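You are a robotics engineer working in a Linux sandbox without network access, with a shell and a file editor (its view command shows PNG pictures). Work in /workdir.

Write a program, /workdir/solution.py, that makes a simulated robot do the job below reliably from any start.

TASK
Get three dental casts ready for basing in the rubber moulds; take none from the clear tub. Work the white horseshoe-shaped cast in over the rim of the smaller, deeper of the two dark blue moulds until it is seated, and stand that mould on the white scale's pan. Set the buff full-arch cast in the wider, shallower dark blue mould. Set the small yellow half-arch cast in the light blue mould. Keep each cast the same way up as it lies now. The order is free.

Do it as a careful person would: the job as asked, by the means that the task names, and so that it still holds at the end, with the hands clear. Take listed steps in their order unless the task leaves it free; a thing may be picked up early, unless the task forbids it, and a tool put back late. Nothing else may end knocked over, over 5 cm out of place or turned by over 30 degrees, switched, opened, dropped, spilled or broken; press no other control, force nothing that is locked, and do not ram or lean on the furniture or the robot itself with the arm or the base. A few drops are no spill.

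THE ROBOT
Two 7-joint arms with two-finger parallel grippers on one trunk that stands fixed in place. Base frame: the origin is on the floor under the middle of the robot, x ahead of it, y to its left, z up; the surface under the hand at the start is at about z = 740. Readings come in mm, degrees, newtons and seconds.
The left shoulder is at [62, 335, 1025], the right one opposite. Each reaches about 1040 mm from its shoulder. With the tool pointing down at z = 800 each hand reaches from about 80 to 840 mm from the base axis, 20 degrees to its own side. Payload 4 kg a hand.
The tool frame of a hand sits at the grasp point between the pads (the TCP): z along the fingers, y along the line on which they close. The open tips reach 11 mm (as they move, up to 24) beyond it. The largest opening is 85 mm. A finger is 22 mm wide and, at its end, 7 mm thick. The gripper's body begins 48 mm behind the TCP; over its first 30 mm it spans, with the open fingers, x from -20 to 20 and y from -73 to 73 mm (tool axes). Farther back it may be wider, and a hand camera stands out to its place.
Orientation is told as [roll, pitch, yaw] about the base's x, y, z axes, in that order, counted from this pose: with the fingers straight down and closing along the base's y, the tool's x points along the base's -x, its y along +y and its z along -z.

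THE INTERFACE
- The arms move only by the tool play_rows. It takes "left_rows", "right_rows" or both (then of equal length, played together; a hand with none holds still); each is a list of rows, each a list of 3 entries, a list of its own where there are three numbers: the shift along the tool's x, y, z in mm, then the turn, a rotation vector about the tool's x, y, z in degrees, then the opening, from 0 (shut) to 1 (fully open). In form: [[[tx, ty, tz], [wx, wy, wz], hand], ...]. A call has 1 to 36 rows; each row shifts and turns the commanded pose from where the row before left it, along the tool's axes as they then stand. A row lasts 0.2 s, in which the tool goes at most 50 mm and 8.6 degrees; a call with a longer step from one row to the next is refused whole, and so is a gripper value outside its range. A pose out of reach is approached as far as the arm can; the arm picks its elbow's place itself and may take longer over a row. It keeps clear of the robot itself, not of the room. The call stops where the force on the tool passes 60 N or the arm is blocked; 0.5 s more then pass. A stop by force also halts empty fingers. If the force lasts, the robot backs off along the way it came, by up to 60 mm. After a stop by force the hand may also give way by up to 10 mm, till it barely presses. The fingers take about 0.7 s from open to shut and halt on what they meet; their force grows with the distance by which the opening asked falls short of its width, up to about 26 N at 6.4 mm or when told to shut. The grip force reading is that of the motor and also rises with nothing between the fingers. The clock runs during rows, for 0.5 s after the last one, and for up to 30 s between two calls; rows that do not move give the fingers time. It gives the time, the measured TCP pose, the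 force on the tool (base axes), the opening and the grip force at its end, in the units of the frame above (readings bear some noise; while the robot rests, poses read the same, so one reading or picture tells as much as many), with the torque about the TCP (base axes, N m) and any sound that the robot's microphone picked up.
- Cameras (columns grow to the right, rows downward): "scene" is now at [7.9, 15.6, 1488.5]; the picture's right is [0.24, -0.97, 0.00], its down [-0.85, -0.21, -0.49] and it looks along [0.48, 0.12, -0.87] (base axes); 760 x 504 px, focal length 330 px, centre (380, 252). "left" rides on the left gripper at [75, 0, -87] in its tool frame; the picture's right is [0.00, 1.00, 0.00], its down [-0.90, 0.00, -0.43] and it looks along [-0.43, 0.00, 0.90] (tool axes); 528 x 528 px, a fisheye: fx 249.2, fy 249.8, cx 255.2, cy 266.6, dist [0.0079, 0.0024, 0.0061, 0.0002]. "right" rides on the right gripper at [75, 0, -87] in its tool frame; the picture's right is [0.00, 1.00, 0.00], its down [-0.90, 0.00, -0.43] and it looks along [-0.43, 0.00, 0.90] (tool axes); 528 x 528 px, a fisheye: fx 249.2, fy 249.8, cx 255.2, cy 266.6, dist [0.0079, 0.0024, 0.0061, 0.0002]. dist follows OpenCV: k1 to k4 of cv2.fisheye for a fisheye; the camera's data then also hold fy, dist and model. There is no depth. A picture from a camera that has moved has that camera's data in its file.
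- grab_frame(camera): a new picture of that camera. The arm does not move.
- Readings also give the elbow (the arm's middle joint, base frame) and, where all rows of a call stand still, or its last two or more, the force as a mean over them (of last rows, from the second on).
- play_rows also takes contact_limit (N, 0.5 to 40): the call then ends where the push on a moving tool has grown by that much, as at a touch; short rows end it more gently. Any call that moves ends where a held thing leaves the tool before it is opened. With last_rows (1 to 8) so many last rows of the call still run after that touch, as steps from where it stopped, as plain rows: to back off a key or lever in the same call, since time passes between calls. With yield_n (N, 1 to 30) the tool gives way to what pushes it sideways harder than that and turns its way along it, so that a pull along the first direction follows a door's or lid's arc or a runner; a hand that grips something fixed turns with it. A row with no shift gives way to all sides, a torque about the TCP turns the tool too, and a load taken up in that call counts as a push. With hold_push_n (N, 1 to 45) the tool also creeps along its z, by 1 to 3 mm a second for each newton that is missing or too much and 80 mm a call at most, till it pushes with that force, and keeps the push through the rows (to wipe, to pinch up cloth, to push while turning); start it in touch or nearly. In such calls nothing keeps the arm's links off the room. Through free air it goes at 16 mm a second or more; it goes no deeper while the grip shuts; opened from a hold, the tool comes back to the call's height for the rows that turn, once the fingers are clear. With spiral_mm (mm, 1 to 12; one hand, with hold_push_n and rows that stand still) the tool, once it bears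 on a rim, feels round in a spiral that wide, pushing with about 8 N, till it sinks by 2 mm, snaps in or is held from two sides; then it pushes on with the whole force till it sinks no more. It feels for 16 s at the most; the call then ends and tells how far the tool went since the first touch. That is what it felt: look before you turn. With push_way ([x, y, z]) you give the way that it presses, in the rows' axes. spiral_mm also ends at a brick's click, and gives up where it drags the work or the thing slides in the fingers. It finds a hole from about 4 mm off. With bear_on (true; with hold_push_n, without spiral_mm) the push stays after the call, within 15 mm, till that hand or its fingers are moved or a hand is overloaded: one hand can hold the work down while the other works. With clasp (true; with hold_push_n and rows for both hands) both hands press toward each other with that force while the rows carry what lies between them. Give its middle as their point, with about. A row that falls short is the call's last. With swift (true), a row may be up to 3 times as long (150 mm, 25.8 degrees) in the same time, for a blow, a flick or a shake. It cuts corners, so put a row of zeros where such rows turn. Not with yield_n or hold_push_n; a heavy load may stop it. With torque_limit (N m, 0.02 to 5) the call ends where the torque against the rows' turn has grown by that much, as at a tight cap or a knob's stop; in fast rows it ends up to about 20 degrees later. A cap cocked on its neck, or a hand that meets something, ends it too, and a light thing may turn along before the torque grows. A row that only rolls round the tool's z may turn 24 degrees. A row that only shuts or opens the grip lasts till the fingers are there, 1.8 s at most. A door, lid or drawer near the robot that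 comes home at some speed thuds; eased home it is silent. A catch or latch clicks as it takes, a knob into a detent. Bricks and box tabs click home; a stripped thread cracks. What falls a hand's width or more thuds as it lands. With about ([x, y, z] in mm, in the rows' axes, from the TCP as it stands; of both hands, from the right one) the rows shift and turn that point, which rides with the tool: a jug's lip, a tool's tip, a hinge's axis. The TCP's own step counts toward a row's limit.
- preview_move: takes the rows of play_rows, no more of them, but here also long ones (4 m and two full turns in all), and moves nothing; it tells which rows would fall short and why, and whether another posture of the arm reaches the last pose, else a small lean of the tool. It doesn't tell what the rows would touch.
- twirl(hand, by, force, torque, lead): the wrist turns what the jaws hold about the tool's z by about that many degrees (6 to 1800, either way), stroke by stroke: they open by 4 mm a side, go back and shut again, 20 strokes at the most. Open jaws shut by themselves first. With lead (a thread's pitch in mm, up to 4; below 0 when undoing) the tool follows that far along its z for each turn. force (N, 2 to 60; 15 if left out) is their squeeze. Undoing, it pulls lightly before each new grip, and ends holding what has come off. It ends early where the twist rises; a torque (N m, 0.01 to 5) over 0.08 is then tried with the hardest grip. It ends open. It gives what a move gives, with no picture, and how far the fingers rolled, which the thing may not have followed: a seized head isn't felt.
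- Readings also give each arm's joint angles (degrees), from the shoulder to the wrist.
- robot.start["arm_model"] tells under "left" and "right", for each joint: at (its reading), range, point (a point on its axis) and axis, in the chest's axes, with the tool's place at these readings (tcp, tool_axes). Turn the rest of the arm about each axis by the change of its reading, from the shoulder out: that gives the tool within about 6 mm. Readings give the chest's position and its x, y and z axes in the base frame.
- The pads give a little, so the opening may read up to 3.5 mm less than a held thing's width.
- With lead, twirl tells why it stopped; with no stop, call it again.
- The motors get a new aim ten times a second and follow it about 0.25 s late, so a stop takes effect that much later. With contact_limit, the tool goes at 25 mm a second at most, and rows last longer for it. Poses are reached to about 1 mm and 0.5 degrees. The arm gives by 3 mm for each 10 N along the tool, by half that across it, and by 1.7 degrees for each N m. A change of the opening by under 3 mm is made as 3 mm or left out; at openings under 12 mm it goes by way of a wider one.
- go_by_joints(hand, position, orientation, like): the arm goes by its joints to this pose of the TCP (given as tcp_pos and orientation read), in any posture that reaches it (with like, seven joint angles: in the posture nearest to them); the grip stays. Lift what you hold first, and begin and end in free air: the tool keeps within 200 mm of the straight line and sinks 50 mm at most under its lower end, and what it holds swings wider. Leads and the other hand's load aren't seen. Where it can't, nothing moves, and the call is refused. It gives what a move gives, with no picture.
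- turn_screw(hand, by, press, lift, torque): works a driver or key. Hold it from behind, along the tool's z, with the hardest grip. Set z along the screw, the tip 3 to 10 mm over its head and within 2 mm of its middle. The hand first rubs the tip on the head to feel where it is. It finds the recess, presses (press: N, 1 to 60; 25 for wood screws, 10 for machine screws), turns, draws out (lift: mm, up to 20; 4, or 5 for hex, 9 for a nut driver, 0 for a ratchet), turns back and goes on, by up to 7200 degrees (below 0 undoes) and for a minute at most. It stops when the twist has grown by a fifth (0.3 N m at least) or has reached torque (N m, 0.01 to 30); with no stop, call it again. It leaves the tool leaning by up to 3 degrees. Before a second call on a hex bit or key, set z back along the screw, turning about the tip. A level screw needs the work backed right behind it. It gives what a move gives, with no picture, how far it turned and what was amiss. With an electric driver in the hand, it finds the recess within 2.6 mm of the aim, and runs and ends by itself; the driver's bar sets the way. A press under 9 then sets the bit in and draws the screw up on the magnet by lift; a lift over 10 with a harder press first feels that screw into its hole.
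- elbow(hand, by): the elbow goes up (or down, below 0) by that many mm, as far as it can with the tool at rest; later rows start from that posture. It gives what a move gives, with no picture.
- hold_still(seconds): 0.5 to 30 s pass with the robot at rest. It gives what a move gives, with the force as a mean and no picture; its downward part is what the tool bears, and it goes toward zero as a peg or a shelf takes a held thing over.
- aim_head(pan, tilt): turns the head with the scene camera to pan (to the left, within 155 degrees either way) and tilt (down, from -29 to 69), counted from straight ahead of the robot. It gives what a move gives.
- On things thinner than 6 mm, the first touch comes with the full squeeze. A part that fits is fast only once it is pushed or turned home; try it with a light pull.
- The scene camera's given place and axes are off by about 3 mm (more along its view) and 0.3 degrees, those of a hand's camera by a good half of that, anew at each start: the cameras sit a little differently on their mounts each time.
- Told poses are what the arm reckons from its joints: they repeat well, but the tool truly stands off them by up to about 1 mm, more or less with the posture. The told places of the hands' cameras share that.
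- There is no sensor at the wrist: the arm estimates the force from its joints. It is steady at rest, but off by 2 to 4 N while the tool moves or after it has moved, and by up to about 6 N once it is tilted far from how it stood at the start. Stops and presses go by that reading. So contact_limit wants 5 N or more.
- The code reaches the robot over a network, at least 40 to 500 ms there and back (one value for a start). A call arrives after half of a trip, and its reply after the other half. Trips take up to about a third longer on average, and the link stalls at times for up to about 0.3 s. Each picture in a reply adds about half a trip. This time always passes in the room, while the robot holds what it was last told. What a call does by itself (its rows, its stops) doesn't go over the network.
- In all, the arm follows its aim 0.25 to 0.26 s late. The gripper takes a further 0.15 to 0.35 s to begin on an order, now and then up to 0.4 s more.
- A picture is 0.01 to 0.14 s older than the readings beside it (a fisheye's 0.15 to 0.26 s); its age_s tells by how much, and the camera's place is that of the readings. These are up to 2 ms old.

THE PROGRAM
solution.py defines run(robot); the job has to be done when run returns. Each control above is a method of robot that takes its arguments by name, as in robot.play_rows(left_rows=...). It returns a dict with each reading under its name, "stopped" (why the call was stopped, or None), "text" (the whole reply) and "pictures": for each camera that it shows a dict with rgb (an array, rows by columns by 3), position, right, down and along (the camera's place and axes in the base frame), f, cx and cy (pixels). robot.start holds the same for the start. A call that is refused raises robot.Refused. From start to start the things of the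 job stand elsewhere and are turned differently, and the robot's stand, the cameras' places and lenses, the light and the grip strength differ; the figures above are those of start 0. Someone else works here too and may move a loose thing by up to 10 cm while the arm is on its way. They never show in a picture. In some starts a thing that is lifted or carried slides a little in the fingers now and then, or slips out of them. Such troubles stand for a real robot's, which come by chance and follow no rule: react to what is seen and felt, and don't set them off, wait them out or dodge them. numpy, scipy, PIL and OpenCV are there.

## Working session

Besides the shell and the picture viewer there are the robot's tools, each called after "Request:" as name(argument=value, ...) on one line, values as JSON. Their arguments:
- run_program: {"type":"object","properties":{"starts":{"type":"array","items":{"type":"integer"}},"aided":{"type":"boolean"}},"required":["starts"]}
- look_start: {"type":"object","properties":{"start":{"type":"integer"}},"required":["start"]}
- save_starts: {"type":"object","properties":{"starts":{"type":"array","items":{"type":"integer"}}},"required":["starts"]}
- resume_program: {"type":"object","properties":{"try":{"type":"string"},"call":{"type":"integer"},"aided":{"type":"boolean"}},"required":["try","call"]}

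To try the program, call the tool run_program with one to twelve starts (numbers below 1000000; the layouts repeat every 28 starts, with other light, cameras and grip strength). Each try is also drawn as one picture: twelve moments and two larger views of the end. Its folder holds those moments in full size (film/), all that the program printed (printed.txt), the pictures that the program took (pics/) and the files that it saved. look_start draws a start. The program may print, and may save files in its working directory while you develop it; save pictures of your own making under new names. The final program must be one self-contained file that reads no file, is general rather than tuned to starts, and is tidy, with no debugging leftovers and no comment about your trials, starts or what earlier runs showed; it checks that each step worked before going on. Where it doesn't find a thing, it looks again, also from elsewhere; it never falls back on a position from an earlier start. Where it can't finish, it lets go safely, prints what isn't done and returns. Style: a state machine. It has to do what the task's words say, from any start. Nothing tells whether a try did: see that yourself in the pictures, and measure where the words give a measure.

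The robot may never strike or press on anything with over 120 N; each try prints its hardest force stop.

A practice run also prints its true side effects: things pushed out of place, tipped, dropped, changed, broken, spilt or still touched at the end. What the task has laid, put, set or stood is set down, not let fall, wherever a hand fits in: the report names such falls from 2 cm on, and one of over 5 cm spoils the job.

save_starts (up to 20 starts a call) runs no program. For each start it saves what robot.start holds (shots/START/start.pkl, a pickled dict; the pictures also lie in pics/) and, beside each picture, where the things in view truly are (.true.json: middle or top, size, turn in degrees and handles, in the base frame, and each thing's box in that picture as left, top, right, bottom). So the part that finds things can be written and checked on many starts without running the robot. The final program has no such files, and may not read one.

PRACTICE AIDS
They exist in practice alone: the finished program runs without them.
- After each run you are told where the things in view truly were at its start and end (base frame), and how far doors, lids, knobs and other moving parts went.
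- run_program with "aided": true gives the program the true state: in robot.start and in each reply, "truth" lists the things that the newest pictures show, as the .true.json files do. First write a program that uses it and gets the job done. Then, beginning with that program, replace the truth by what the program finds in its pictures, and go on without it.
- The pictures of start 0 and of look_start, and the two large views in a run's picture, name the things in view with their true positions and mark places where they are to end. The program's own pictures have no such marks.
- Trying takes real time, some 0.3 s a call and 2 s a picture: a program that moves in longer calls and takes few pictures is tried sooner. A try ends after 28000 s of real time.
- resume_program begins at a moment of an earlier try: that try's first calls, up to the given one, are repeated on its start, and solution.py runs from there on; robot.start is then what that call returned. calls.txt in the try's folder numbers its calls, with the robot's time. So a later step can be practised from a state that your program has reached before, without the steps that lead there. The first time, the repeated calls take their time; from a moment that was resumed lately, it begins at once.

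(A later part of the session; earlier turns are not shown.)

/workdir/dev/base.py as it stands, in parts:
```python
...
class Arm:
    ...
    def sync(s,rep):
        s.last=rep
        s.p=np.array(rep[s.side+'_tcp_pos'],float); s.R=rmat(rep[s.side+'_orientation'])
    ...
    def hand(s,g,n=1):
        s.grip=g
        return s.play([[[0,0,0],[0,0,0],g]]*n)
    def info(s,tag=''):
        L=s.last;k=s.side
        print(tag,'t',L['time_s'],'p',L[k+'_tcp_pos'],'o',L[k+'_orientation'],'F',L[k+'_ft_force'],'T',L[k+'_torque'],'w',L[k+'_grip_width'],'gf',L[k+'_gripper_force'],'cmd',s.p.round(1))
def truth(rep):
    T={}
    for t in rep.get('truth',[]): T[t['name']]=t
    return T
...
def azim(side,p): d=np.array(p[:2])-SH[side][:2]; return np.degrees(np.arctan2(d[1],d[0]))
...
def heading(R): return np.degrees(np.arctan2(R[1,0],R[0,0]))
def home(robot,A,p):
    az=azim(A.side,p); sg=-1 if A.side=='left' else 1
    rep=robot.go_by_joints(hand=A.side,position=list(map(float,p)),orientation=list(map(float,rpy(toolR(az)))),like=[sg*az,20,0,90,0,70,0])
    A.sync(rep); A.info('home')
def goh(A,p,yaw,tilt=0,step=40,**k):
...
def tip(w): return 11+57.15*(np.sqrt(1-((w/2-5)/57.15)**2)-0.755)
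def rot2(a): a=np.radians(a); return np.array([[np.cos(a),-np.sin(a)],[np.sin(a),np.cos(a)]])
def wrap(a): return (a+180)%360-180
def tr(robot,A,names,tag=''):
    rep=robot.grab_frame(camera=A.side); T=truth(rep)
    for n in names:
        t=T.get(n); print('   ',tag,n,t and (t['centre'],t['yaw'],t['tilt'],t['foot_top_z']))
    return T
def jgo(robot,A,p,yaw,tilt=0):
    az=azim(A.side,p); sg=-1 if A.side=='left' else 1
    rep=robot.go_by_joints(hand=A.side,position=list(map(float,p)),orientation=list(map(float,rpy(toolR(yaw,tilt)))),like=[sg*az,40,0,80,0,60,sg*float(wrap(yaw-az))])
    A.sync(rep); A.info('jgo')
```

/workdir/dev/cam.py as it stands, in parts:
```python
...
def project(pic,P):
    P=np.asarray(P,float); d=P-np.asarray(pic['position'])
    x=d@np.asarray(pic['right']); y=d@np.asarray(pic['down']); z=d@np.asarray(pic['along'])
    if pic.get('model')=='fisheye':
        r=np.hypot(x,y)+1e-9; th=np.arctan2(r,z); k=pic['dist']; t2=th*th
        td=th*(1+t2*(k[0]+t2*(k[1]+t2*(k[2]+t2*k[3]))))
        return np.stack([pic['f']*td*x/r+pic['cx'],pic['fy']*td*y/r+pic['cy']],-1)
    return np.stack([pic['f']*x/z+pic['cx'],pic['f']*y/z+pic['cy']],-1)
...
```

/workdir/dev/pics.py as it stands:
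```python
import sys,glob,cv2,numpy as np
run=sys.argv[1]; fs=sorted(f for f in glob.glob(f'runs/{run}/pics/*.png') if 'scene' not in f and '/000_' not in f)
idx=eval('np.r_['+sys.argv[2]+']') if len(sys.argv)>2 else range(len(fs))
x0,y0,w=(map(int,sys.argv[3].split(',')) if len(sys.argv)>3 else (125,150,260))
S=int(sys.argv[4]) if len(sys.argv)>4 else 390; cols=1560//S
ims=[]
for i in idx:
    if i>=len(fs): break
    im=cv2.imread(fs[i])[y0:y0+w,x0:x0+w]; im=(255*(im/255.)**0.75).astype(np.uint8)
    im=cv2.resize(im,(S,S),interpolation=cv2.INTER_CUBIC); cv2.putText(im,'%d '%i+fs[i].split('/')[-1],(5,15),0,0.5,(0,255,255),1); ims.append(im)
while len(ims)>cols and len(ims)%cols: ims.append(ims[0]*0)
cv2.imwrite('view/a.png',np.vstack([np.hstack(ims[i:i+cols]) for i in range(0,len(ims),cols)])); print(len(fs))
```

Request:
run_program(starts=[0], aided=true)

```text
start 0: the program ran to its end; ended at 299 s after 229 calls; force stops 0; side effects: none; picture: runs/006_start0/film.png
truly, at the start (base frame, mm): white lower cast middle [528.0, 259.0, 752.0], turned -88.0 degrees; medium base former middle [535.0, 158.0, 754.0], turned 111.0 degrees; kitchen scale pan top [558.0, -200.0, 758.0], turned -90.0 degrees; buff upper cast middle [623.0, 306.0, 754.0], turned -78.0 degrees; large base former middle [735.0, -20.0, 750.0], turned 105.0 degrees; numbered yellow part cast middle [418.0, 309.0, 751.0], turned -46.0 degrees; small base former middle [372.0, 29.0, 756.0], turned 99.0 degrees; blue impression tray middle [601.0, 472.0, 782.0], turned 139.0 degrees; white cast scrap middle [542.0, 456.0, 767.0], turned -66.0 degrees; yellow cast scrap middle [591.0, 495.0, 784.0], turned -157.0 degrees; yellow cast scrap middle [577.0, 446.0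, 774.0], turned -121.0 degrees; yellow cast scrap middle [595.0, 424.0, 778.0], turned -130.0 degrees; yellow cast scrap middle [572.0, 494.0, 772.0], turned -146.0 degrees; buff cast scrap middle [573.0, 467.0, 765.0], turned -144.0 degrees; clear tub middle [603.0, 466.0, 774.0], turned -147.0 degrees; green putty bite block middle [567.0, 482.0, 754.0], turned -147.0 degrees
truly, at the end (base frame, mm): white lower cast middle [512.0, 252.0, 752.0], turned -77.0 degrees; medium base former middle [535.0, 158.0, 754.0], turned 111.0 degrees; kitchen scale pan top [558.0, -200.0, 758.0], turned -90.0 degrees; buff upper cast middle [624.0, 310.0, 754.0], turned -76.0 degrees; large base former middle [735.0, -20.0, 750.0], turned 105.0 degrees; numbered yellow part cast middle [417.0, 308.0, 751.0], turned -49.0 degrees; small base former middle [372.0, 29.0, 756.0], turned 99.0 degrees; hollow printed model middle [406.0, 393.0, 754.0], turned -90.0 degrees; white cast scrap middle [542.0, 456.0, 767.0], turned -66.0 degrees; printed arch model middle [438.0, 512.0, 751.0], turned -90.0 degrees; yellow upper cast middle [585.0, 433.0, 757.0], turned 33.0 degrees; yellow cast scrap middle [572.0, 494.0, 772.0], turned -146.0 degrees; clear tub middle [603.0, 466.0, 774.0], turned -147.0 degrees; kitchen scale tare button middle [454.0, -255.0, 759.0], slid to -0.0 (shut 0.0, open 2.0); collet ring middle [438.0, 644.0, 753.0], turned to 0.0 degrees (shut 0.0, open 60.0); handpiece middle [434.0, 648.0, 753.0], turned 53.0 degrees
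truly, parts that move: kitchen scale tare button slides from 0 (shut) to 2 (open) mm: -0 at the start, -0 to -0 on the way, -0 at the end; collet ring turns from 0 (shut) to 60 (open) degrees: 0 at the start, 0 to 0 on the way, 0 at the end
5] o [-0.2, 35.1, -146.1] F [0.1, -0.4, -2.0] T [0.37, -0.14, -0.04] w 70.5 gf 0.1 cmd [612.2 306.  764.9]
closed t 234.1 p [611.9, 305.1, 762.9] o [0.1, 35.1, -146.0] F [-0.7, -1.3, 2.9] T [0.4, -0.09, -0.14] w 56.0 gf 26.6 cmd [612.2 306.  764.9]
lifted t 235.5 p [612.0, 305.5, 800.0] o [0.0, 35.0, -146.0] F [0.0, 0.1, -2.7] T [0.32, -0.21, -0.17] w 56.0 gf 25.8 cmd [612.2 306.  804.9]
     buff upper cast ([624.0, 310.0, 791.0], -76.0, 0, [777.0, 805.0])
     buff upper cast ([624.0, 310.0, 791.0], -76.0, 0, [777.0, 805.0])
--- numbered yellow part cast (-1, 0) 0 743 0 obj [418.0, 309.0, 751.0] -46.0
down t 252.6 p [416.5, 309.8, 761.8] o [0.0, -0.2, -135.9] F [0.6, 1.4, 1.5] T [-0.07, -0.09, 0.1] w 49.6 gf 0.0 cmd [417.3 309.7 767.1]
closed t 254.2 p [416.8, 309.5, 763.6] o [0.1, -0.1, -135.9] F [0.5, 2.0, 2.7] T [0.05, -0.11, 0.02] w 32.9 gf 25.3 cmd [417.3 309.7 767.1]
lifted t 255.7 p [416.3, 309.3, 801.9] o [0.0, -0.2, -135.9] F [0.1, 0.6, -0.5] T [0.0, -0.08, -0.15] w 32.9 gf 26.3 cmd [417.3 309.7 807.1]
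     numbered yellow part cast ([417.0, 309.0, 790.0], -46.0, 0, [779.0, 801.0])
     numbered yellow part cast ([417.0, 309.0, 790.0], -46.0, 0, [779.0, 801.0])
--- numbered yellow part cast (-1, 0) 0 748 0 obj [418.0, 308.0, 751.0] -47.0
down t 269.4 p [416.4, 307.9, 766.6] o [0.0, 0.0, -137.0] F [0.9, 0.9, 2.1] T [-0.03, 0.07, 0.15] w 50.4 gf 0.3 cmd [417.3 308.7 772.1]
closed t 271.4 p [416.4, 307.8, 766.9] o [0.0, 0.0, -137.0] F [0.8, 0.7, 2.0] T [0.01, 0.06, 0.15] w 33.2 gf 25.8 cmd [417.3 308.7 772.1]
lifted t 272.8 p [416.4, 308.3, 806.8] o [0.0, 0.0, -137.0] F [0.1, -0.1, 0.6] T [0.12, -0.04, -0.24] w 33.2 gf 25.8 cmd [417.3 308.7 812.1]
     numbered yellow part cast ([418.0, 308.0, 791.0], -49.0, 0, [780.0, 802.0])
     numbered yellow part cast ([418.0, 308.0, 792.0], -49.0, 0, [780.0, 803.0])
--- numbered yellow part cast (-1, 0) 0 752 0 obj [418.0, 308.0, 751.0] -48.0
down t 286.9 p [416.5, 307.7, 770.5] o [0.0, 0.0, -138.0] F [0.3, 0.3, 1.4] T [0.22, 0.01, 0.14] w 50.4 gf 0.0 cmd [417.3 308.7 776.1]
closed t 288.5 p [416.8, 308.0, 770.3] o [0.1, 0.0, -138.0] F [0.6, 0.2, 1.5] T [0.19, 0.01, 0.12] w 32.9 gf 25.9 cmd [417.3 308.7 776.1]
lifted t 289.9 p [416.1, 308.4, 810.7] o [0.0, 0.0, -138.0] F [0.0, -0.1, 0.2] T [0.24, -0.15, -0.17] w 32.9 gf 26.4 cmd [417.3 308.7 816.1]
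     numbered yellow part cast ([418.0, 308.0, 792.0], -49.0, 0, [780.0, 803.0])
     numbered yellow part cast ([418.0, 308.0, 791.0], -49.0, 0, [780.0, 802.0])
```

```bash
cd /workdir; head -82 runs/006_start0/printed.txt | sed -E 's/ T \[[^]]*\]//; s/ o \[[^]]*\]//; s/ t [0-9.]+//' | cut -c1-130
```

```text
home p [399.9, -420.2, 999.6] F [0.4, -1.5, 0.1] w 85.1 gf 0.1 cmd [ 399.9 -420.2  999.6]
home p [400.0, 420.1, 1000.6] F [0.5, 1.1, -0.5] w 85.1 gf 0.0 cmd [ 400.   420.1 1000.6]
--- white lower cast (0, 13) 0 758 0 obj [528.0, 259.0, 752.0] -88.0
down p [541.0, 259.1, 776.5] F [-0.4, 0.4, 2.5] w 80.4 gf 0.0 cmd [541.  259.5 777.7]
closed p [540.7, 259.3, 777.0] F [-0.1, 0.6, 2.0] w 59.7 gf 26.4 cmd [541.  259.5 777.7]
lifted p [540.8, 258.8, 817.6] F [0.3, 0.4, 0.6] w 59.7 gf 26.4 cmd [541.  259.5 817.7]
     white lower cast ([528.0, 258.0, 792.0], -88.0, 0, [780.0, 804.0])
     white lower cast ([528.0, 259.0, 792.0], -88.0, 0, [780.0, 804.0])
--- white lower cast (0, 13) 0 753 0 obj [528.0, 259.0, 752.0] -88.0
down p [540.7, 259.0, 771.0] F [0.1, 0.2, 1.1] w 80.8 gf 0.0 cmd [541.  259.5 772.2]
closed p [540.7, 259.0, 771.0] F [0.1, 0.2, 1.2] w 61.9 gf 25.6 cmd [541.  259.5 772.2]
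lifted p [540.7, 259.3, 811.7] F [-0.9, 0.5, -0.1] w 61.9 gf 25.6 cmd [541.  259.5 812.2]
     white lower cast ([528.0, 259.0, 792.0], -88.0, 0, [781.0, 804.0])
     white lower cast ([527.0, 259.0, 792.0], -88.0, 0, [780.0, 804.0])
--- white lower cast (0, 17) 0 744 0 obj [528.0, 259.0, 752.0] -88.0
down p [544.5, 259.1, 759.5] F [0.1, 0.3, 0.3] w 80.0 gf 0.1 cmd [545.  259.6 761.7]
closed p [544.8, 259.0, 760.3] F [0.2, 0.3, 0.4] w 65.5 gf 25.8 cmd [545.  259.6 761.7]
lifted p [544.8, 259.4, 800.0] F [1.2, 0.7, -1.5] w 65.5 gf 25.8 cmd [545.  259.6 801.7]
     white lower cast ([526.0, 259.0, 792.0], -88.0, 0, [780.0, 803.0])
     white lower cast ([526.0, 258.0, 792.0], -88.0, 0, [780.0, 804.0])
--- white lower cast (25, 13) -8 757 0 obj [526.0, 259.0, 752.0] -89.0
down p [539.1, 234.0, 779.8] F [0.8, 0.0, 0.9] w 30.4 gf 0.0 cmd [539.4 234.2 782. ]
closed p [539.4, 233.9, 780.7] F [1.5, 0.3, 2.0] w 9.7 gf 25.8 cmd [539.4 234.2 782. ]
lifted p [538.8, 233.5, 820.1] F [0.7, 1.4, 0.1] w 8.7 gf 25.5 cmd [539.4 234.2 822. ]
     white lower cast ([524.0, 256.0, 789.0], -85.0, 6, [772.0, 805.0])
     white lower cast ([524.0, 257.0, 788.0], -85.0, 6, [772.0, 804.0])
--- white lower cast (25, 13) -8 750 0 obj [524.0, 258.0, 752.0] -85.0
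down p [538.9, 233.6, 773.0] F [0.6, 0.7, 1.7] w 29.6 gf 0.0 cmd [539.1 234.2 775. ]
closed p [539.3, 233.7, 774.1] F [1.5, 1.2, 3.7] w 15.2 gf 25.6 cmd [539.1 234.2 775. ]
lifted p [538.4, 234.2, 813.3] F [1.0, -0.4, -0.2] w 14.8 gf 25.7 cmd [539.1 234.2 815. ]
     white lower cast ([521.0, 256.0, 790.0], -80.0, 3, [776.0, 803.0])
     white lower cast ([522.0, 256.0, 789.0], -80.0, 3, [776.0, 803.0])
--- white lower cast (25, 13) -8 742 0 obj [521.0, 255.0, 752.0] -80.0
down p [537.7, 232.9, 764.7] F [0.4, 0.4, 1.5] w 30.4 gf 0.0 cmd [538.1 232.6 766.9]
closed p [537.7, 232.9, 765.0] F [0.6, 0.0, 1.3] w 22.8 gf 26.2 cmd [538.1 232.6 766.9]
lifted p [538.2, 232.2, 805.4] F [0.5, -0.5, -0.3] w 22.8 gf 25.8 cmd [538.1 232.6 806.9]
     white lower cast ([519.0, 253.0, 792.0], -76.0, 0, [780.0, 804.0])
     white lower cast ([519.0, 253.0, 792.0], -76.0, 0, [780.0, 804.0])
--- white lower cast (0, -16) 90 742 0 obj [519.0, 254.0, 752.0] -76.0
down p [503.1, 249.6, 764.5] F [0.2, 0.6, 1.5] w 40.1 gf 0.1 cmd [503.5 250.1 766.5]
closed p [503.2, 249.5, 764.9] F [1.0, 0.5, 2.9] w 31.9 gf 25.3 cmd [503.5 250.1 766.5]
lifted p [502.9, 249.6, 805.0] F [-0.1, 0.7, -0.7] w 31.9 gf 26.3 cmd [503.5 250.1 806.5]
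     white lower cast ([515.0, 253.0, 792.0], -76.0, 0, [780.0, 804.0])
     white lower cast ([515.0, 253.0, 792.0], -76.0, 0, [780.0, 804.0])
--- white lower cast (0, -16) 90 747 0 obj [515.0, 253.0, 752.0] -76.0
down p [499.3, 248.6, 769.0] F [0.2, 0.0, 1.4] w 40.1 gf 0.2 cmd [499.5 249.1 771.7]
closed p [500.0, 248.8, 770.6] F [0.5, 0.4, 3.3] w 30.0 gf 26.0 cmd [499.5 249.1 771.7]
lifted p [498.9, 248.9, 809.9] F [-0.2, 0.4, -0.1] w 29.6 gf 26.1 cmd [499.5 249.1 811.7]
     white lower cast ([511.0, 252.0, 791.0], -77.0, 1, [779.0, 803.0])
     white lower cast ([511.0, 252.0, 791.0], -77.0, 1, [778.0, 803.0])
--- buff upper cast (-4, -1) 20 742 0 obj [623.0, 306.0, 754.0] -78.0
down p [621.0, 309.8, 759.7] F [0.8, 0.2, 1.3] w 70.9 gf 0.0 cmd [621.2 309.7 762.8]
closed p [621.2, 309.7, 760.1] F [0.9, -0.1, 1.2] w 56.8 gf 26.0 cmd [621.2 309.7 762.8]
lifted p [621.0, 309.7, 800.4] F [0.1, 0.2, -0.6] w 56.8 gf 25.6 cmd [621.2 309.7 802.8]
     buff upper cast ([623.0, 306.0, 795.0], -78.0, 0, [781.0, 809.0])
     buff upper cast ([623.0, 306.0, 794.0], -78.0, 0, [780.0, 808.0])
--- buff upper cast (-4, -1) 20 750 0 obj [623.0, 306.0, 754.0] -78.0
down p [620.8, 309.0, 768.2] F [0.6, -0.2, 2.2] w 70.5 gf 0.1 cmd [621.2 309.7 771.4]
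closed p [620.6, 309.0, 768.2] F [0.5, -0.1, 2.2] w 55.3 gf 25.5 cmd [621.2 309.7 771.4]
lifted p [620.7, 309.4, 808.5] F [0.3, 1.0, -1.5] w 55.3 gf 25.4 cmd [621.2 309.7 811.4]
     buff upper cast ([623.0, 306.0, 794.0], -78.0, 0, [780.0, 808.0])
     buff upper cast ([623.0, 307.0, 794.0], -78.0, 0, [780.0, 808.0])
--- buff upper cast (-2, -5) 5 760 0 obj [623.0, 306.0, 754.0] -78.0
down p [617.3, 306.5, 777.6] F [-0.2, 0.4, 1.6] w 69.9 gf 0.1 cmd [617.7 306.9 781.4]
closed p [617.3, 306.4, 778.1] F [-0.2, 0.2, 1.6] w 53.2 gf 26.1 cmd [617.7 306.9 781.4]
lifted p [617.3, 306.8, 817.7] F [0.8, -0.4, 0.0] w 53.2 gf 25.9 cmd [617.7 306.9 821.4]
     buff upper cast ([623.0, 308.0, 794.0], -79.0, 0, [780.0, 808.0])
     buff upper cast ([623.0, 308.0, 794.0], -79.0, 0, [780.0, 808.0])
--- buff upper cast (-21, -6) -5 760 0 obj [623.0, 307.0, 754.0] -80.0
down p [612.7, 326.8, 780.8] F [-0.2, 0.4, 1.2] w 28.9 gf 0.0 cmd [613.4 326.6 785. ]
closed p [613.1, 326.7, 781.0] F [-0.2, 0.6, 0.6] w 11.6 gf 25.7 cmd [613.4 326.6 785. ]
lifted p [613.3, 325.8, 821.5] F [0.2, -0.2, -0.9] w 11.6 gf 25.6 cmd [613.4 326.6 825. ]
     buff upper cast ([624.0, 308.0, 794.0], -76.0, 0, [780.0, 808.0])
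     buff upper cast ([624.0, 308.0, 794.0], -76.0, 0, [780.0, 808.0])
--- buff upper cast (-4, -1) 20 741.5 35 obj [624.0, 309.0, 754.0] -76.0
down p [612.1, 305.4, 760.5] F [0.1, -0.4, -2.0] w 70.5 gf 0.1 cmd [612.2 306.  764.9]
closed p [611.9, 305.1, 762.9] F [-0.7, -1.3, 2.9] w 56.0 gf 26.6 cmd [612.2 306.  764.9]
lifted p [612.0, 305.5, 800.0] F [0.0, 0.1, -2.7] w 56.0 gf 25.8 cmd [612.2 306.  804.9]
     buff upper cast ([624.0, 310.0, 791.0], -76.0, 0, [777.0, 805.0])
     buff upper cast ([624.0, 310.0, 791.0], -76.0, 0, [777.0, 805.0])
--- numbered yellow part cast (-1, 0) 0 743 0 obj [418.0, 309.0, 751.0] -46.0
down p [416.5, 309.8, 761.8] F [0.6, 1.4, 1.5] w 49.6 gf 0.0 cmd [417.3 309.7 767.1]
```

View /workdir/view/a.png

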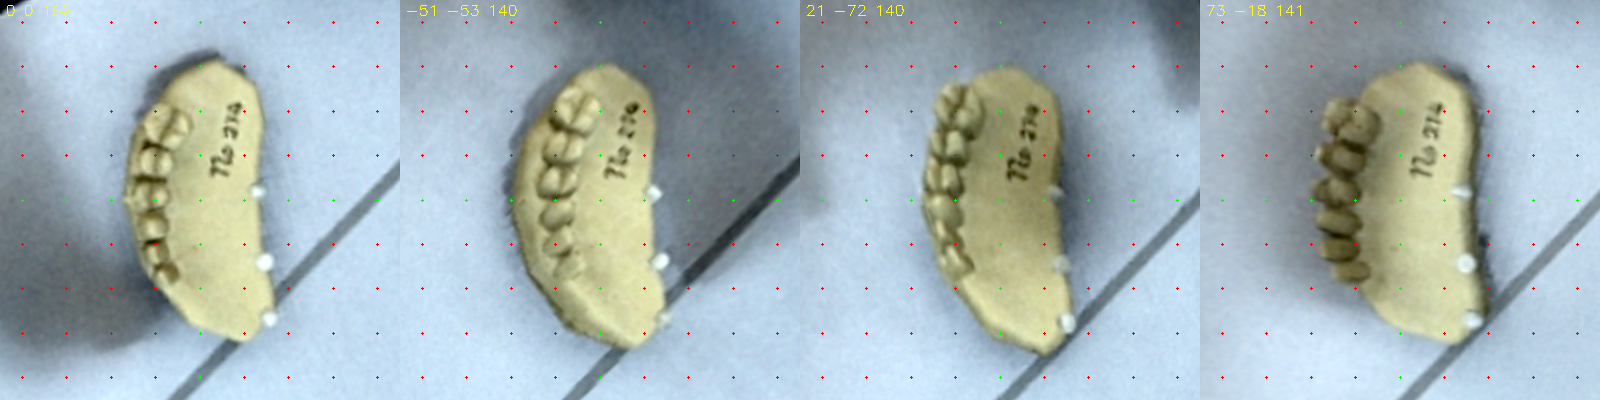

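```bash
cd /workdir; cat > dev/e5.py <<'E'
def run(robot):
    T=truth(robot.start)
    L=Arm(robot,'left'); Rr=Arm(robot,'right'); A=L
    home(robot,Rr,[400,-420,1000]); home(robot,L,[400,420,1000])
    W,M='white lower cast','medium base former'
    c=T[W]; m=T[M]; S=T['kitchen scale pan']['top']
    g=np.array([0,11.]); 
    p=np.array(c['centre'][:2])+rot2(c['yaw'])@g
    best=min([90,270],key=lambda f:max(abs(wrap(c['yaw']+f-azim('left',p))),abs(wrap(m['yaw']+f-azim('left',m['centre'])))))
    jgo(robot,A,[*p,880],c['yaw']+best)
    A.hand(0.9)
    T=tr(robot,A,[W,M]); c=T[W]; p=np.array(c['centre'][:2])+rot2(c['yaw'])@g
    goh(A,[*p,820],c['yaw']+best); A.sync(A.last)
    goh(A,[*p,757.5+tip(60)],c['yaw']+best,step=10,contact_limit=8); A.info('down')
    A.hand(0,2); A.info('closed')
    goh(A,[*p,850],c['yaw']+best,step=15); A.info('lifted')
    T=tr(robot,A,[W,M]); c=T[W]; m=T.get(M,m); A.sync(A.last)
    rel=rot2(-heading(A.R))@(np.array(c['centre'][:2])-A.p[:2]); dy=c['yaw']-heading(A.R)
    for i in range(2):
        h=m['yaw']-dy
        q=np.array(m['centre'][:2])+rot2(m['yaw'])@[0,2.5]-rot2(h)@rel
        goh(A,[*q,830],h); A.info('over')
        T=tr(robot,A,[W,M]); m=T[M]; A.sync(A.last)
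    goh(A,[*q,800],h,step=10)
    for z in [795,790,788]:
        goh(A,[*q,z],h,step=3,contact_limit=10); A.info('z%d'%z)
        if A.last['stopped']: break
    tr(robot,A,[W,M])
    A.hand((A.last['left_grip_width']+8)/85,2); A.info('open')
    tr(robot,A,[W,M])
    goh(A,[*q,810],h,step=5); A.info('up')
    m=tr(robot,A,[W,M])[M]
    A.hand(42/85,2)
    q=np.array(m['centre'][:2])+rot2(m['yaw'])@[0,6]
    goh(A,[*q,797],h,step=5)
    for F in [6,12,20,30]:
        goh(A,[*q,780],h,step=2,contact_limit=F); A.info('press%d'%F); print('tip',A.last['left_tcp_pos'][2]-tip(42))
        tr(robot,A,[W,M])
        goh(A,[*q,797],h,step=5)
    goh(A,[*q,830],h,step=10); A.hand(1)
    m=tr(robot,A,[W,M])[M]
    q=np.array(m['centre'][:2]); h=min([m['yaw'],m['yaw']+180],key=lambda h:abs(wrap(h-azim('left',q))))
    goh(A,[*q,830],h); A.sync(A.last)
    goh(A,[*q,750+tip(74)],h,step=10,contact_limit=8); A.info('down')
    tr(robot,A,[W,M])
    A.hand(0,2); A.info('closed')
    tr(robot,A,[W,M])
    goh(A,[*q,830],h,step=10); A.info('lifted')
    tr(robot,A,[W,M])
    h=azim('left',S)
    goh(A,[*S[:2],830],h,step=25); A.info('over scale')
    tr(robot,A,[W,M]); A.sync(A.last)
    goh(A,[*S[:2],750+18+tip(74)-3],h,step=5,contact_limit=6); A.info('down')
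    tr(robot,A,[W,M])
    A.hand(1,2)
    goh(A,[*S[:2],860],h,step=10); A.info('up')
    tr(robot,A,[W,M])
E
cat dev/base.py dev/e5.py > solution.py
```

```text
(no output)
```

Request:
run_program(starts=[2], aided=true)

```text
start 2: the program ran to its end; ended at 91 s after 54 calls; force stops 0; side effects: none; picture: runs/007_start2/film.png
truly, at the start (base frame, mm): white lower cast middle [457.0, 288.0, 752.0], turned 8.0 degrees; medium base former middle [589.0, 180.0, 754.0], turned -97.0 degrees; kitchen scale pan top [558.0, -150.0, 758.0], turned -90.0 degrees; buff upper cast middle [716.0, 255.0, 754.0], turned 154.0 degrees; large base former middle [541.0, 68.0, 750.0], turned -178.0 degrees; numbered yellow part cast middle [346.0, 244.0, 751.0], turned 175.0 degrees; small base former middle [355.0, 57.0, 756.0], turned 30.0 degrees; yellow cast scrap middle [595.0, 474.0, 778.0], turned -130.0 degrees; blue impression tray middle [601.0, 521.0, 782.0], turned 139.0 degrees; yellow cast scrap middle [578.0, 495.0, 774.0], turned -121.0 degrees; white cast scrap middle [542.0, 506.0, 767.0], turned -66.0 degrees; yellow cast scrap middle [591.0, 544.0, 784.0], turned -157.0 degrees; buff cast scrap middle [574.0, 517.0, 765.0], turned -144.0 degrees; yellow upper cast middle [585.0, 483.0, 757.0], turned 33.0 degrees; yellow cast scrap middle [572.0, 544.0, 772.0], turned -146.0 degrees; clear tub middle [604.0, 515.0, 774.0], turned -148.0 degrees
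truly, at the end (base frame, mm): white lower cast middle [560.0, -147.0, 773.0], turned -43.0 degrees; medium base former middle [558.0, -149.0, 772.0], turned -44.0 degrees; kitchen scale pan top [558.0, -150.0, 758.0], turned -90.0 degrees; buff upper cast middle [716.0, 255.0, 754.0], turned 154.0 degrees; large base former middle [541.0, 68.0, 750.0], turned -178.0 degrees; numbered yellow part cast middle [346.0, 244.0, 751.0], turned 175.0 degrees; small base former middle [355.0, 57.0, 756.0], turned 30.0 degrees; kitchen scale middle [540.0, -150.0, 749.0], turned -90.0 degrees; kitchen scale tare button middle [454.0, -205.0, 759.0], slid to -0.0 (shut 0.0, open 2.0); bench brush middle [730.0, -300.0, 779.0], turned -80.0 degrees; pumice jar lid middle [740.0, 140.0, 811.0], turned -90.0 degrees; pumice jar middle [740.0, 140.0, 777.0], turned -90.0 degrees; dustpan middle [600.0, -700.0, 772.0], turned 0.0 degrees
truly, parts that move: kitchen scale tare button slides from 0 (shut) to 2 (open) mm: -0 at the start, -0 to -0 on the way, -0 at the end
r ([590.0, 180.0, 754.0], -97.0, 0, [740.0, 768.0])
press30 t 63.4 p [597.1, 179.2, 787.6] o [0.1, -0.1, 173.5] F [-2.0, -2.1, 11.7] T [0.35, 0.53, 0.1] w 40.9 gf 0.1 cmd [596.  179.3 780. ]
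tip 764.8836667062211
     white lower cast ([592.0, 180.0, 755.0], -96.0, 0, [743.0, 767.0])
     medium base former ([590.0, 180.0, 754.0], -97.0, 0, [740.0, 768.0])
STOPPED stopped in row 1 (left hand): the held thing left the tool; the commanded pose is now the measured one
     white lower cast ([592.0, 180.0, 755.0], -96.0, 0, [743.0, 767.0])
     medium base former ([590.0, 180.0, 754.0], -97.0, 0, [740.0, 768.0])
down t 75.4 p [589.4, 179.3, 765.3] o [-0.1, 0.0, 83.1] F [-1.2, -1.0, 1.7] T [0.11, -0.18, 0.04] w 85.3 gf 0.1 cmd [590.  180.  765.2]
     white lower cast ([592.0, 180.0, 755.0], -96.0, 0, [743.0, 767.0])
     medium base former ([590.0, 180.0, 754.0], -97.0, 0, [740.0, 768.0])
closed t 77.7 p [589.7, 179.4, 766.5] o [-0.1, 0.0, 83.1] F [-1.2, -0.3, 3.8] T [-0.02, -0.14, 0.03] w 74.5 gf 30.2 cmd [590.  180.  765.2]
     white lower cast ([592.0, 180.0, 755.0], -96.0, 0, [744.0, 767.0])
     medium base former ([590.0, 180.0, 754.0], -97.0, 0, [740.0, 768.0])
lifted t 80.0 p [590.2, 179.7, 831.4] o [0.1, 0.1, 83.1] F [1.6, 0.3, -1.6] T [-0.09, 0.36, -0.23] w 74.5 gf 30.2 cmd [590. 180. 830.]
     white lower cast ([593.0, 180.0, 820.0], -96.0, 0, [808.0, 832.0])
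     medium base former ([590.0, 181.0, 819.0], -97.0, 0, [805.0, 833.0])
over scale t 83.8 p [558.0, -150.9, 830.0] o [-0.3, 0.1, 136.1] F [-0.4, -1.8, -2.9] T [0.24, 0.21, 0.01] w 74.5 gf 29.7 cmd [ 558. -150.  830.]
     white lower cast ([560.0, -149.0, 820.0], -43.0, 0, [808.0, 832.0])
     medium base former ([558.0, -151.0, 819.0], -44.0, 0, [804.0, 833.0])
STOPPED stopped in row 10 (left hand): the force on the tool changed by as much as was asked; the commanded pose now lies on the row's line, as far along as the tool got
down t 87.0 p [558.2, -149.7, 784.6] o [0.1, -0.1, 136.1] F [-0.6, -1.0, 2.0] T [0.1, -0.02, 0.22] w 74.5 gf 29.8 cmd [ 558.2 -149.7  784.6]
     white lower cast ([560.0, -147.0, 773.0], -43.0, 0, [762.0, 785.0])
     medium base former ([558.0, -149.0, 772.0], -44.0, 0, [758.0, 786.0])
up t 91.0 p [558.0, -149.8, 859.9] o [0.1, 0.0, 136.1] F [-0.1, 0.9, -0.9] T [-0.2, -0.1, -0.15] w 85.3 gf 0.2 cmd [ 558. -150.  860.]
     white lower cast ([560.0, -147.0, 773.0], -43.0, 0, [761.0, 785.0])
     medium base former ([558.0, -149.0, 772.0], -44.0, 0, [758.0, 786.0])
```

```bash
cd /workdir; sed -n 6,48p runs/007_start2/printed.txt | sed -E 's/ T \[[^]]*\]//; s/ o \[[^]]*\]//; s/ t [0-9.]+//' | cut -c1-130; python3 dev/pics.py 007_start2 1,3,4,5,7,11,14,17
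```

```text
down p [455.6, 298.7, 777.2] F [-0.9, 1.0, 2.3] w 76.3 gf 0.1 cmd [455.5 298.9 776.7]
closed p [455.6, 298.7, 777.4] F [-0.7, 1.0, 1.3] w 59.7 gf 29.3 cmd [455.5 298.9 776.7]
lifted p [455.8, 299.1, 851.4] F [1.1, 0.1, -1.2] w 59.7 gf 29.7 cmd [455.5 298.9 850. ]
     white lower cast ([457.0, 288.0, 826.0], 8.0, 0, [814.0, 838.0])
     medium base former ([589.0, 180.0, 754.0], -97.0, 0, [740.0, 768.0])
over p [602.0, 177.4, 828.1] F [0.0, -0.1, 0.9] w 59.7 gf 30.0 cmd [602.5 178.  830. ]
     white lower cast ([591.0, 179.0, 803.0], -97.0, 0, [791.0, 815.0])
     medium base former ([589.0, 180.0, 754.0], -97.0, 0, [740.0, 768.0])
over p [603.1, 177.9, 830.8] F [-0.9, -0.1, -1.2] w 59.7 gf 29.5 cmd [602.5 178.  830. ]
     white lower cast ([592.0, 180.0, 805.0], -97.0, 0, [793.0, 817.0])
     medium base former ([589.0, 180.0, 754.0], -97.0, 0, [740.0, 768.0])
z795 p [601.7, 178.6, 794.3] F [-0.6, -1.0, 0.4] w 59.7 gf 29.7 cmd [602.5 178.  795. ]
z790 p [601.9, 178.5, 789.6] F [0.4, -0.3, -0.3] w 59.7 gf 29.4 cmd [602.5 178.  790. ]
z788 p [601.9, 178.2, 787.5] F [0.5, 1.0, -0.8] w 59.7 gf 29.8 cmd [602.5 178.  788. ]
     white lower cast ([591.0, 180.0, 762.0], -97.0, 0, [750.0, 774.0])
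     medium base former ([589.0, 180.0, 754.0], -97.0, 0, [740.0, 768.0])
open p [601.9, 178.3, 787.7] F [-0.5, 1.4, -0.8] w 68.4 gf 0.0 cmd [602.5 178.  788. ]
     white lower cast ([592.0, 180.0, 755.0], -96.0, 0, [743.0, 767.0])
     medium base former ([590.0, 180.0, 754.0], -97.0, 0, [740.0, 768.0])
up p [601.8, 178.1, 810.0] F [0.1, -1.7, 0.9] w 68.4 gf 0.0 cmd [602.5 178.  810. ]
     white lower cast ([592.0, 180.0, 755.0], -96.0, 0, [743.0, 767.0])
     medium base former ([590.0, 180.0, 754.0], -97.0, 0, [740.0, 768.0])
STOPPED stopped in row 7 (left hand): the force on the tool changed by as much as was asked; the commanded pose now lies on the ro
press6 p [595.7, 179.5, 787.4] F [1.0, -1.9, 1.8] w 42.3 gf 0.1 cmd [595.7 179.5 787.4]
tip 764.6836667062211
     white lower cast ([592.0, 180.0, 755.0], -96.0, 0, [743.0, 767.0])
     medium base former ([590.0, 180.0, 754.0], -97.0, 0, [740.0, 768.0])
STOPPED stopped in row 9 (left hand): the force on the tool changed by as much as was asked; the commanded pose now lies on the ro
press12 p [595.0, 179.2, 787.4] F [-0.4, 0.1, 2.3] w 42.3 gf 0.2 cmd [595.  179.2 787.4]
tip 764.6836667062211
     white lower cast ([592.0, 180.0, 755.0], -96.0, 0, [743.0, 767.0])
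     medium base former ([590.0, 180.0, 754.0], -97.0, 0, [740.0, 768.0])
press20 p [596.9, 180.0, 787.7] F [-2.3, 0.9, 15.2] w 39.1 gf 5.3 cmd [596.  179.3 780. ]
tip 764.9836667062211
     white lower cast ([592.0, 180.0, 755.0], -96.0, 0, [743.0, 767.0])
     medium base former ([590.0, 180.0, 754.0], -97.0, 0, [740.0, 768.0])
press30 p [597.1, 179.2, 787.6] F [-2.0, -2.1, 11.7] w 40.9 gf 0.1 cmd [596.  179.3 780. ]
tip 764.8836667062211
     white lower cast ([592.0, 180.0, 755.0], -96.0, 0, [743.0, 767.0])
     medium base former ([590.0, 180.0, 754.0], -97.0, 0, [740.0, 768.0])
STOPPED stopped in row 1 (left hand): the held thing left the tool; the commanded pose is now the measured one
     white lower cast ([592.0, 180.0, 755.0], -96.0, 0, [743.0, 767.0])
     medium base former ([590.0, 180.0, 754.0], -97.0, 0, [740.0, 768.0])
18
```

View /workdir/view/a.png

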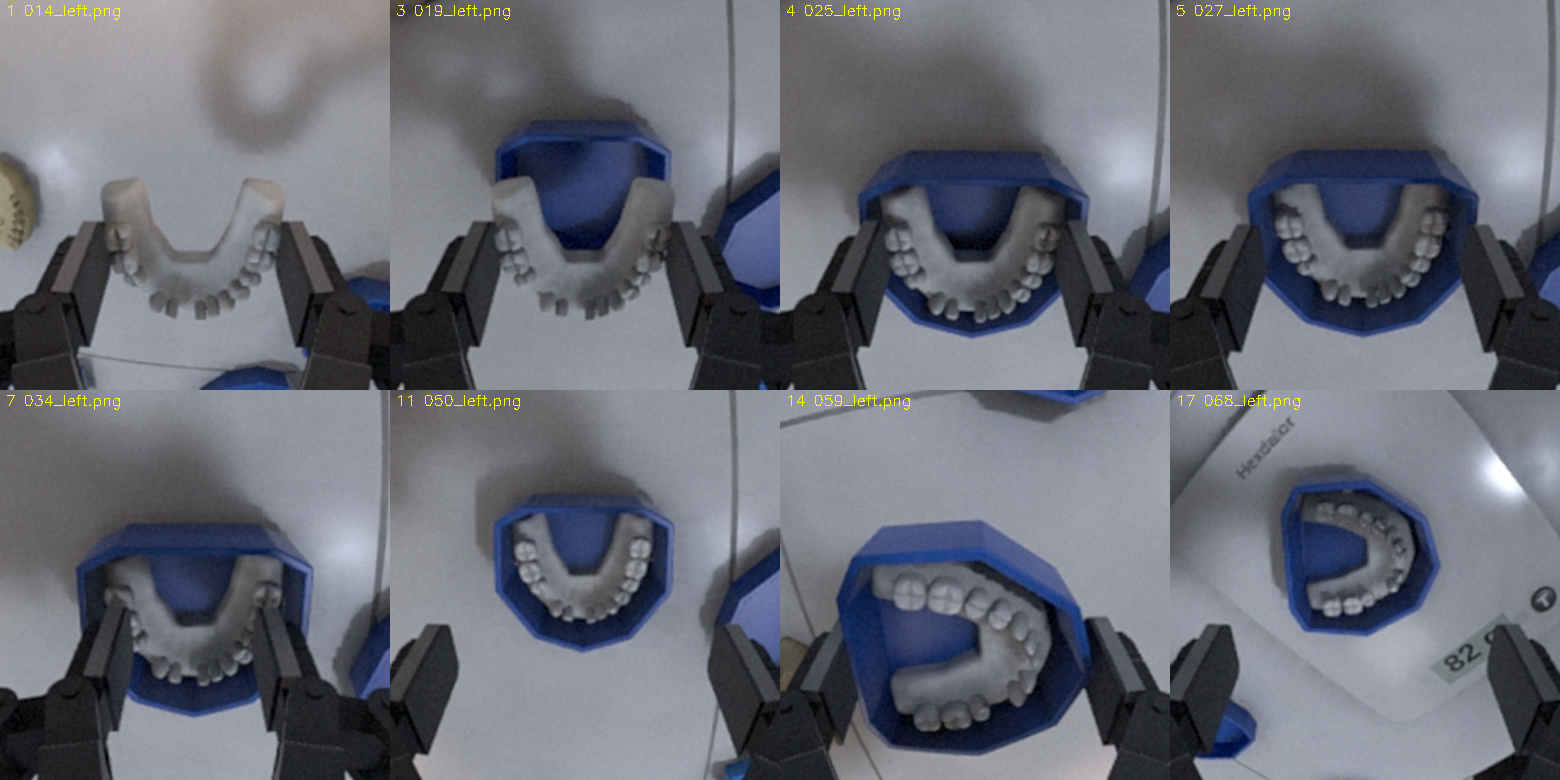

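```bash
cd /workdir; cat > dev/fitlib.py <<'E'
import numpy as np, cv2, sys, pickle, glob
sys.path.insert(0,'dev')
from cam import project
def rot2(a): a=np.radians(a); return np.array([[np.cos(a),-np.sin(a)],[np.sin(a),np.cos(a)]])
class View:
    def __init__(s,pic,c,z,half,k):
        s.eye=np.array(pic['position'],float); s.c=np.array(c[:2],float); s.z=z; s.half=half; s.k=k; s.n=n=int(2*half*k)
        g=(np.arange(n)+.5)/k-half
        X,Y=np.meshgrid(g+c[0],g+c[1])
        uv=project(pic,np.stack([X,Y,np.full_like(X,z)],-1)).astype(np.float32)
        s.rgb=cv2.remap(pic['rgb'].astype(np.float32),uv[...,0],uv[...,1],cv2.INTER_CUBIC).clip(1,255)
    def px(s,P):
        d=P-s.eye; q=s.eye[:2]+d[:,:2]*((s.z-s.eye[2])/d[:,2])[:,None]
        return (q-s.c+s.half)*s.k-.5
    def blur(s,a,mm): return cv2.GaussianBlur(a,(0,0),mm*s.k)
    def evidence(s,kind):
        r,g,b=cv2.split(s.blur(s.rgb,0.5))
        if kind=='white':
            l=np.log(s.rgb.mean(2)); d=s.blur(l,0.5)-s.blur(l,2.5)
            return np.tanh(d/0.06)
        if kind=='blue':
            c=(b-r)/(b+r+10); ref=np.percentile(c,25); return np.clip((c-ref-0.15)/0.1,-1,1)
        c=(g-b)/(g+b+10); ref=np.median(c[np.abs((b-r)/(b+r+10))<0.2]); return np.clip((c-ref-0.06)/0.05,-1,1)
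    def draw(s,parts,pose,off=(0,0,0)):
        im=np.zeros((s.n,s.n),np.uint8); R=rot2(pose[3])
        for pts,val in parts:
            P=np.c_[pts[:,:2]@R.T,pts[:,2]]+pose[:3]+off
            h=cv2.convexHull((s.px(P)*16).round().astype(np.int32))
            cv2.fillConvexPoly(im,h,int(val),cv2.LINE_AA,4)
        return im
def at(p,z): p=np.asarray(p,float); return np.c_[p,np.full(len(p),z)]
def circ(x,y,r,n=10): a=np.arange(n)*2*np.pi/n; return np.c_[x+r*np.cos(a),y+r*np.sin(a)]
def search(f,x,steps,rounds=4,maxit=30):
    x=np.array(x,float); best=f(x); steps=np.array(steps,float)
    for r in range(rounds):
        for it in range(maxit):
            imp=False
            for i in np.nonzero(steps)[0]:
                for sg in (1,-1):
                    y=x.copy(); y[i]+=sg*steps[i]; v=f(y)
                    if v>best: x,best,imp=y,v,True; break
            if not imp: break
        steps/=2
    return x,best
def load(name):
    out=[]
    for f in sorted(glob.glob('runs/004_*/views.pkl')):
        for n,side,p,T in pickle.load(open(f,'rb')):
            if n.startswith(name) and not(name=='medium' and 'start12' not in f):
                t=T[n]
                if out and np.linalg.norm(out[-1][1]['position']-p['position'])<3: continue
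                out.append((f.split('/')[1]+side,p,np.array([*t['centre'][:2],740,t['yaw']])))
    return out
E
cat > dev/fit1.py <<'E'
import sys; sys.path.insert(0,'dev')
from fitlib import *
def sym(h): h=np.array(h).reshape(-1,2); return np.vstack([h,h[::-1]*[-1,1]])
def dark(q):
    rim=np.vstack([sym(q[:8]),[[0,q[8]]]]); bot=(rim-[0,2])*q[9]/40+[0,2]
    return [(np.vstack([at(rim,q[10]),at(bot,0)]),255)]
def small(q):
    rim=q[:12].reshape(6,2); bot=(rim-[0,0])*q[12]/40+q[14:16]
    parts=[(np.vstack([at(rim,q[13]),at(bot,0)]),255)]
    u=rim[2]-rim[1]; u/=np.linalg.norm(u); nrm=np.array([-u[1],u[0]])
    for d,z,r,o in (q[16:20],q[20:24]):
        c=circ(d,z,r,12); P=np.c_[rim[1]+c[:,:1]*u+o*nrm,c[:,1]]
        parts.append((np.vstack([P,P-[*(3*nrm),0]]),255))
    return parts
def buff(q):
    o=q[:30].reshape(-1,2); z=q[30]; t=q[31:].reshape(-1,4)
    ctr=np.array([[0,0.]])
    parts=[]
    for idx in ([0,1,2,3,8,12,13,14],[3,4,5,6,7,8],[8,9,10,11,12]):
        parts.append((np.vstack([at(o[idx],0),at(o[idx],z)]),255))
    for x,y,zz,r in t:
        parts.append((np.vstack([at(circ(x,y,r),zz),at(circ(x,y,r),6)]),255))
    return parts
def yellow(q):
    o=q[:22].reshape(-1,2); z=q[22]; t=q[25:].reshape(-1,4)
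    parts=[]
    top=o*[q[23]/40,q[24]/40]
    for idx in ([0,1,2,3,9,10],[3,4,5,6,7,8,9]):
        parts.append((np.vstack([at(o[idx],0),at(top[idx],z)]),255))
    parts.append((np.vstack([np.vstack([at(circ(x,y,r),zz),at(circ(x,y,r),10)]) for x,y,zz,r in t]),255))
    return parts
M={'medium':(dark,[26.5,37.5,38.5,31,41,0,24,-28,-37.5,36,28],'blue',{10}),
 'large':(dark,[31,44,45,36.5,48,-2,28,-33,-44,37,20],'blue',{10}),
 'small':(small,[-45,21,-14,33,39,9,25,-29,4,-33,-37,-18,36,18,0,0,45,18,15,1,7,20,7,1],'blue',set()),
 'buff':(buff,[-11,30,2,27,15,17,24,0,31,-19,28,-28,22,-30,14,-25,6,-17,-6,-20,-15,-25,-25,-18,-31,-5,-29,9,-21,22,6,
   -20,-12,25,4.8,-19,-3,25,4.8,-17,4,25,3.4,-14,9,25,3.4,-10,14,26,3,-6,16,27,2.5, 15,8,26,2.5,18,3,26,3,20,-4,25,3.4,22,-10,25,3.4,23,-17,25,4.8,26,-25,25,4.8],'yellow',set()),
 'numb':(yellow,[5,32,12,26,14,16,13,0,17,-25,11,-32,0,-28,-10,-19,-16,-8,-17,4,-9,24,12,39,39, -6,16,20,4.5,-10,1,21,4,-7,-15,21,3],'yellow',set())}
if __name__=='__main__':
  for name in sys.argv[1:]:
    mk,q,kind,fixed=M[name]; q=np.array(q,float)
    D=load(name); V=[View(p,pose,750,70 if kind=='blue' else 55,2) for _,p,pose in D]; E=[v.evidence(kind).astype(np.float32) for v in V]
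    keys=sorted({d[0] for d in D}); cal={k:np.zeros(6) for k in keys}
    def sc(i,parts,c):
        p=D[i][1]; h=-p['down'].copy(); h[2]=0; h/=np.linalg.norm(h); off=c[0]*h+c[1]*np.array([-h[1],h[0],0])+[0,0,c[2]]
        return float((V[i].draw(parts,D[i][2]+[c[3],c[4],0,c[5]],off)*E[i]).sum())/255/4
    for it in range(3):
        parts=mk(q)
        for k in keys:
            I=[i for i in range(len(D)) if D[i][0]==k]
            cal[k],_=search(lambda c:sum(sc(i,parts,c) for i in I)-200*(c[3:]**2).sum()-3*c[2]**2,cal[k],[1,1,1,.3,.3,.3],3)
        q0=np.array(M[name][1],float)
        def f(q): parts=mk(q); return sum(sc(i,parts,cal[D[i][0]]) for i in range(len(D)))-2*((q-q0)**2).sum()
        q,b=search(f,q,[0 if i in fixed else 1 for i in range(len(q))],2,3)
    print(name,len(D),q.tolist(),b/len(D)); print({k:v.round(1).tolist() for k,v in cal.items()})
    ims=[]
    for i in list(range(len(D)))[:7]:
        c=cal[D[i][0]];p=D[i][1]; h=-p['down'].copy(); h[2]=0; h/=np.linalg.norm(h); off=c[0]*h+c[1]*np.array([-h[1],h[0],0])+[0,0,c[2]]
        m=V[i].draw(mk(q),D[i][2]+[c[3],c[4],0,c[5]],off); im=(255*(V[i].rgb/255)**.7).astype(np.uint8)
        cv2.drawContours(im,cv2.findContours((m>200).astype(np.uint8),0,1)[0],-1,(255,0,0),1); ims.append(cv2.resize(im,(220,220)))
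    cv2.imwrite(f'view/fit_{name}.png',np.hstack(ims)[...,::-1])
E
(time python3 dev/fit1.py medium large small) 2>&1 & python3 dev/fit1.py buff numb; wait; python3 -c "
import cv2,numpy as np; cv2.imwrite('view/a.png',np.vstack([cv2.imread(f'view/fit_{n}.png') for n in 'medium large small buff numb'.split()]))"
```

```text
medium 9 [25.5, 37.5, 38.0, 30.5, 41.0, -2.0, 24.0, -28.0, -37.0, 37.0, 28.0] 6360.910130718954
{'004_start12left': [2.0, 0.2, -1.8, 0.2, -0.6, 0.0]}
large 11 [30.0, 44.0, 45.0, 36.0, 48.0, -2.5, 29.0, -33.0, -44.0, 37.0, 20.0] 7964.504500891266
{'004_start12right': [2.8, 0.8, 1.0, -0.3, 0.2, 0.2]}
small 31 [-45.5, 22.5, -14.5, 34.0, 43.0, 7.5, 26.0, -30.0, 3.0, -33.5, -37.0, -18.0, 37.5, 17.0, -0.5, 0.0, 48.5, 19.0, 15.0, 1.0, 7.0, 18.5, 7.0, 0.0] 4702.0001581277675
{'004_start12right': [3.0, 0.8, 1.5, -0.4, 0.7, -0.2], '004_start16left': [-1.2, 1.0, -1.0, -1.1, -0.1, -0.4], '004_start1right': [2.5, 1.8, 0.8, -0.4, -0.4, -0.2]}

real	0m4.604s
user	0m4.337s
sys	0m0.189s
buff 18 [-12.0, 28.5, 2.5, 27.0, 16.0, 18.5, 25.5, 1.0, 30.0, -18.5, 27.0, -28.5, 22.5, -29.5, 16.0, -24.5, 7.5, -14.0, -6.5, -20.0, -14.5, -23.5, -25.5, -18.5, -30.5, -6.0, -29.0, 8.0, -20.5, 21.5, 7.0, -20.0, -11.0, 24.0, 4.8, -18.5, -3.5, 24.5, 4.8, -17.0, 3.5, 24.5, 3.9, -15.0, 8.5, 25.0, 3.4, -10.5, 14.0, 25.5, 3.0, -6.5, 15.5, 27.0, 2.5, 14.5, 7.0, 25.5, 3.5, 18.0, 2.0, 25.5, 3.0, 20.5, -4.0, 24.5, 3.4, 22.5, -9.5, 24.5, 3.4, 24.0, -17.0, 23.5, 4.8, 26.0, -24.5, 24.5, 4.3] 2064.1179670479305
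{'004_start16left': [-1.8, 1.5, -2.0, 0.5, 0.5, 0.2], '004_start1left': [0.2, -0.2, 0.2, 0.2, 0.2, 0.0]}
numb 18 [2.0, 32.0, 11.5, 26.5, 13.5, 17.0, 12.0, 0.0, 15.5, -24.5, 10.5, -31.5, -1.0, -28.5, -9.5, -18.5, -14.0, -9.0, -16.5, 5.5, -10.0, 24.0, 10.5, 42.5, 40.0, -6.0, 16.5, 20.0, 4.5, -9.0, 1.0, 20.5, 4.0, -6.0, -14.5, 21.0, 3.0] 1601.1395084422659
{'004_start16left': [-1.2, 1.5, -0.2, -0.1, -0.1, 0.0], '004_start1left': [0.5, -0.5, 1.5, -0.1, 0.1, 0.0]}
```

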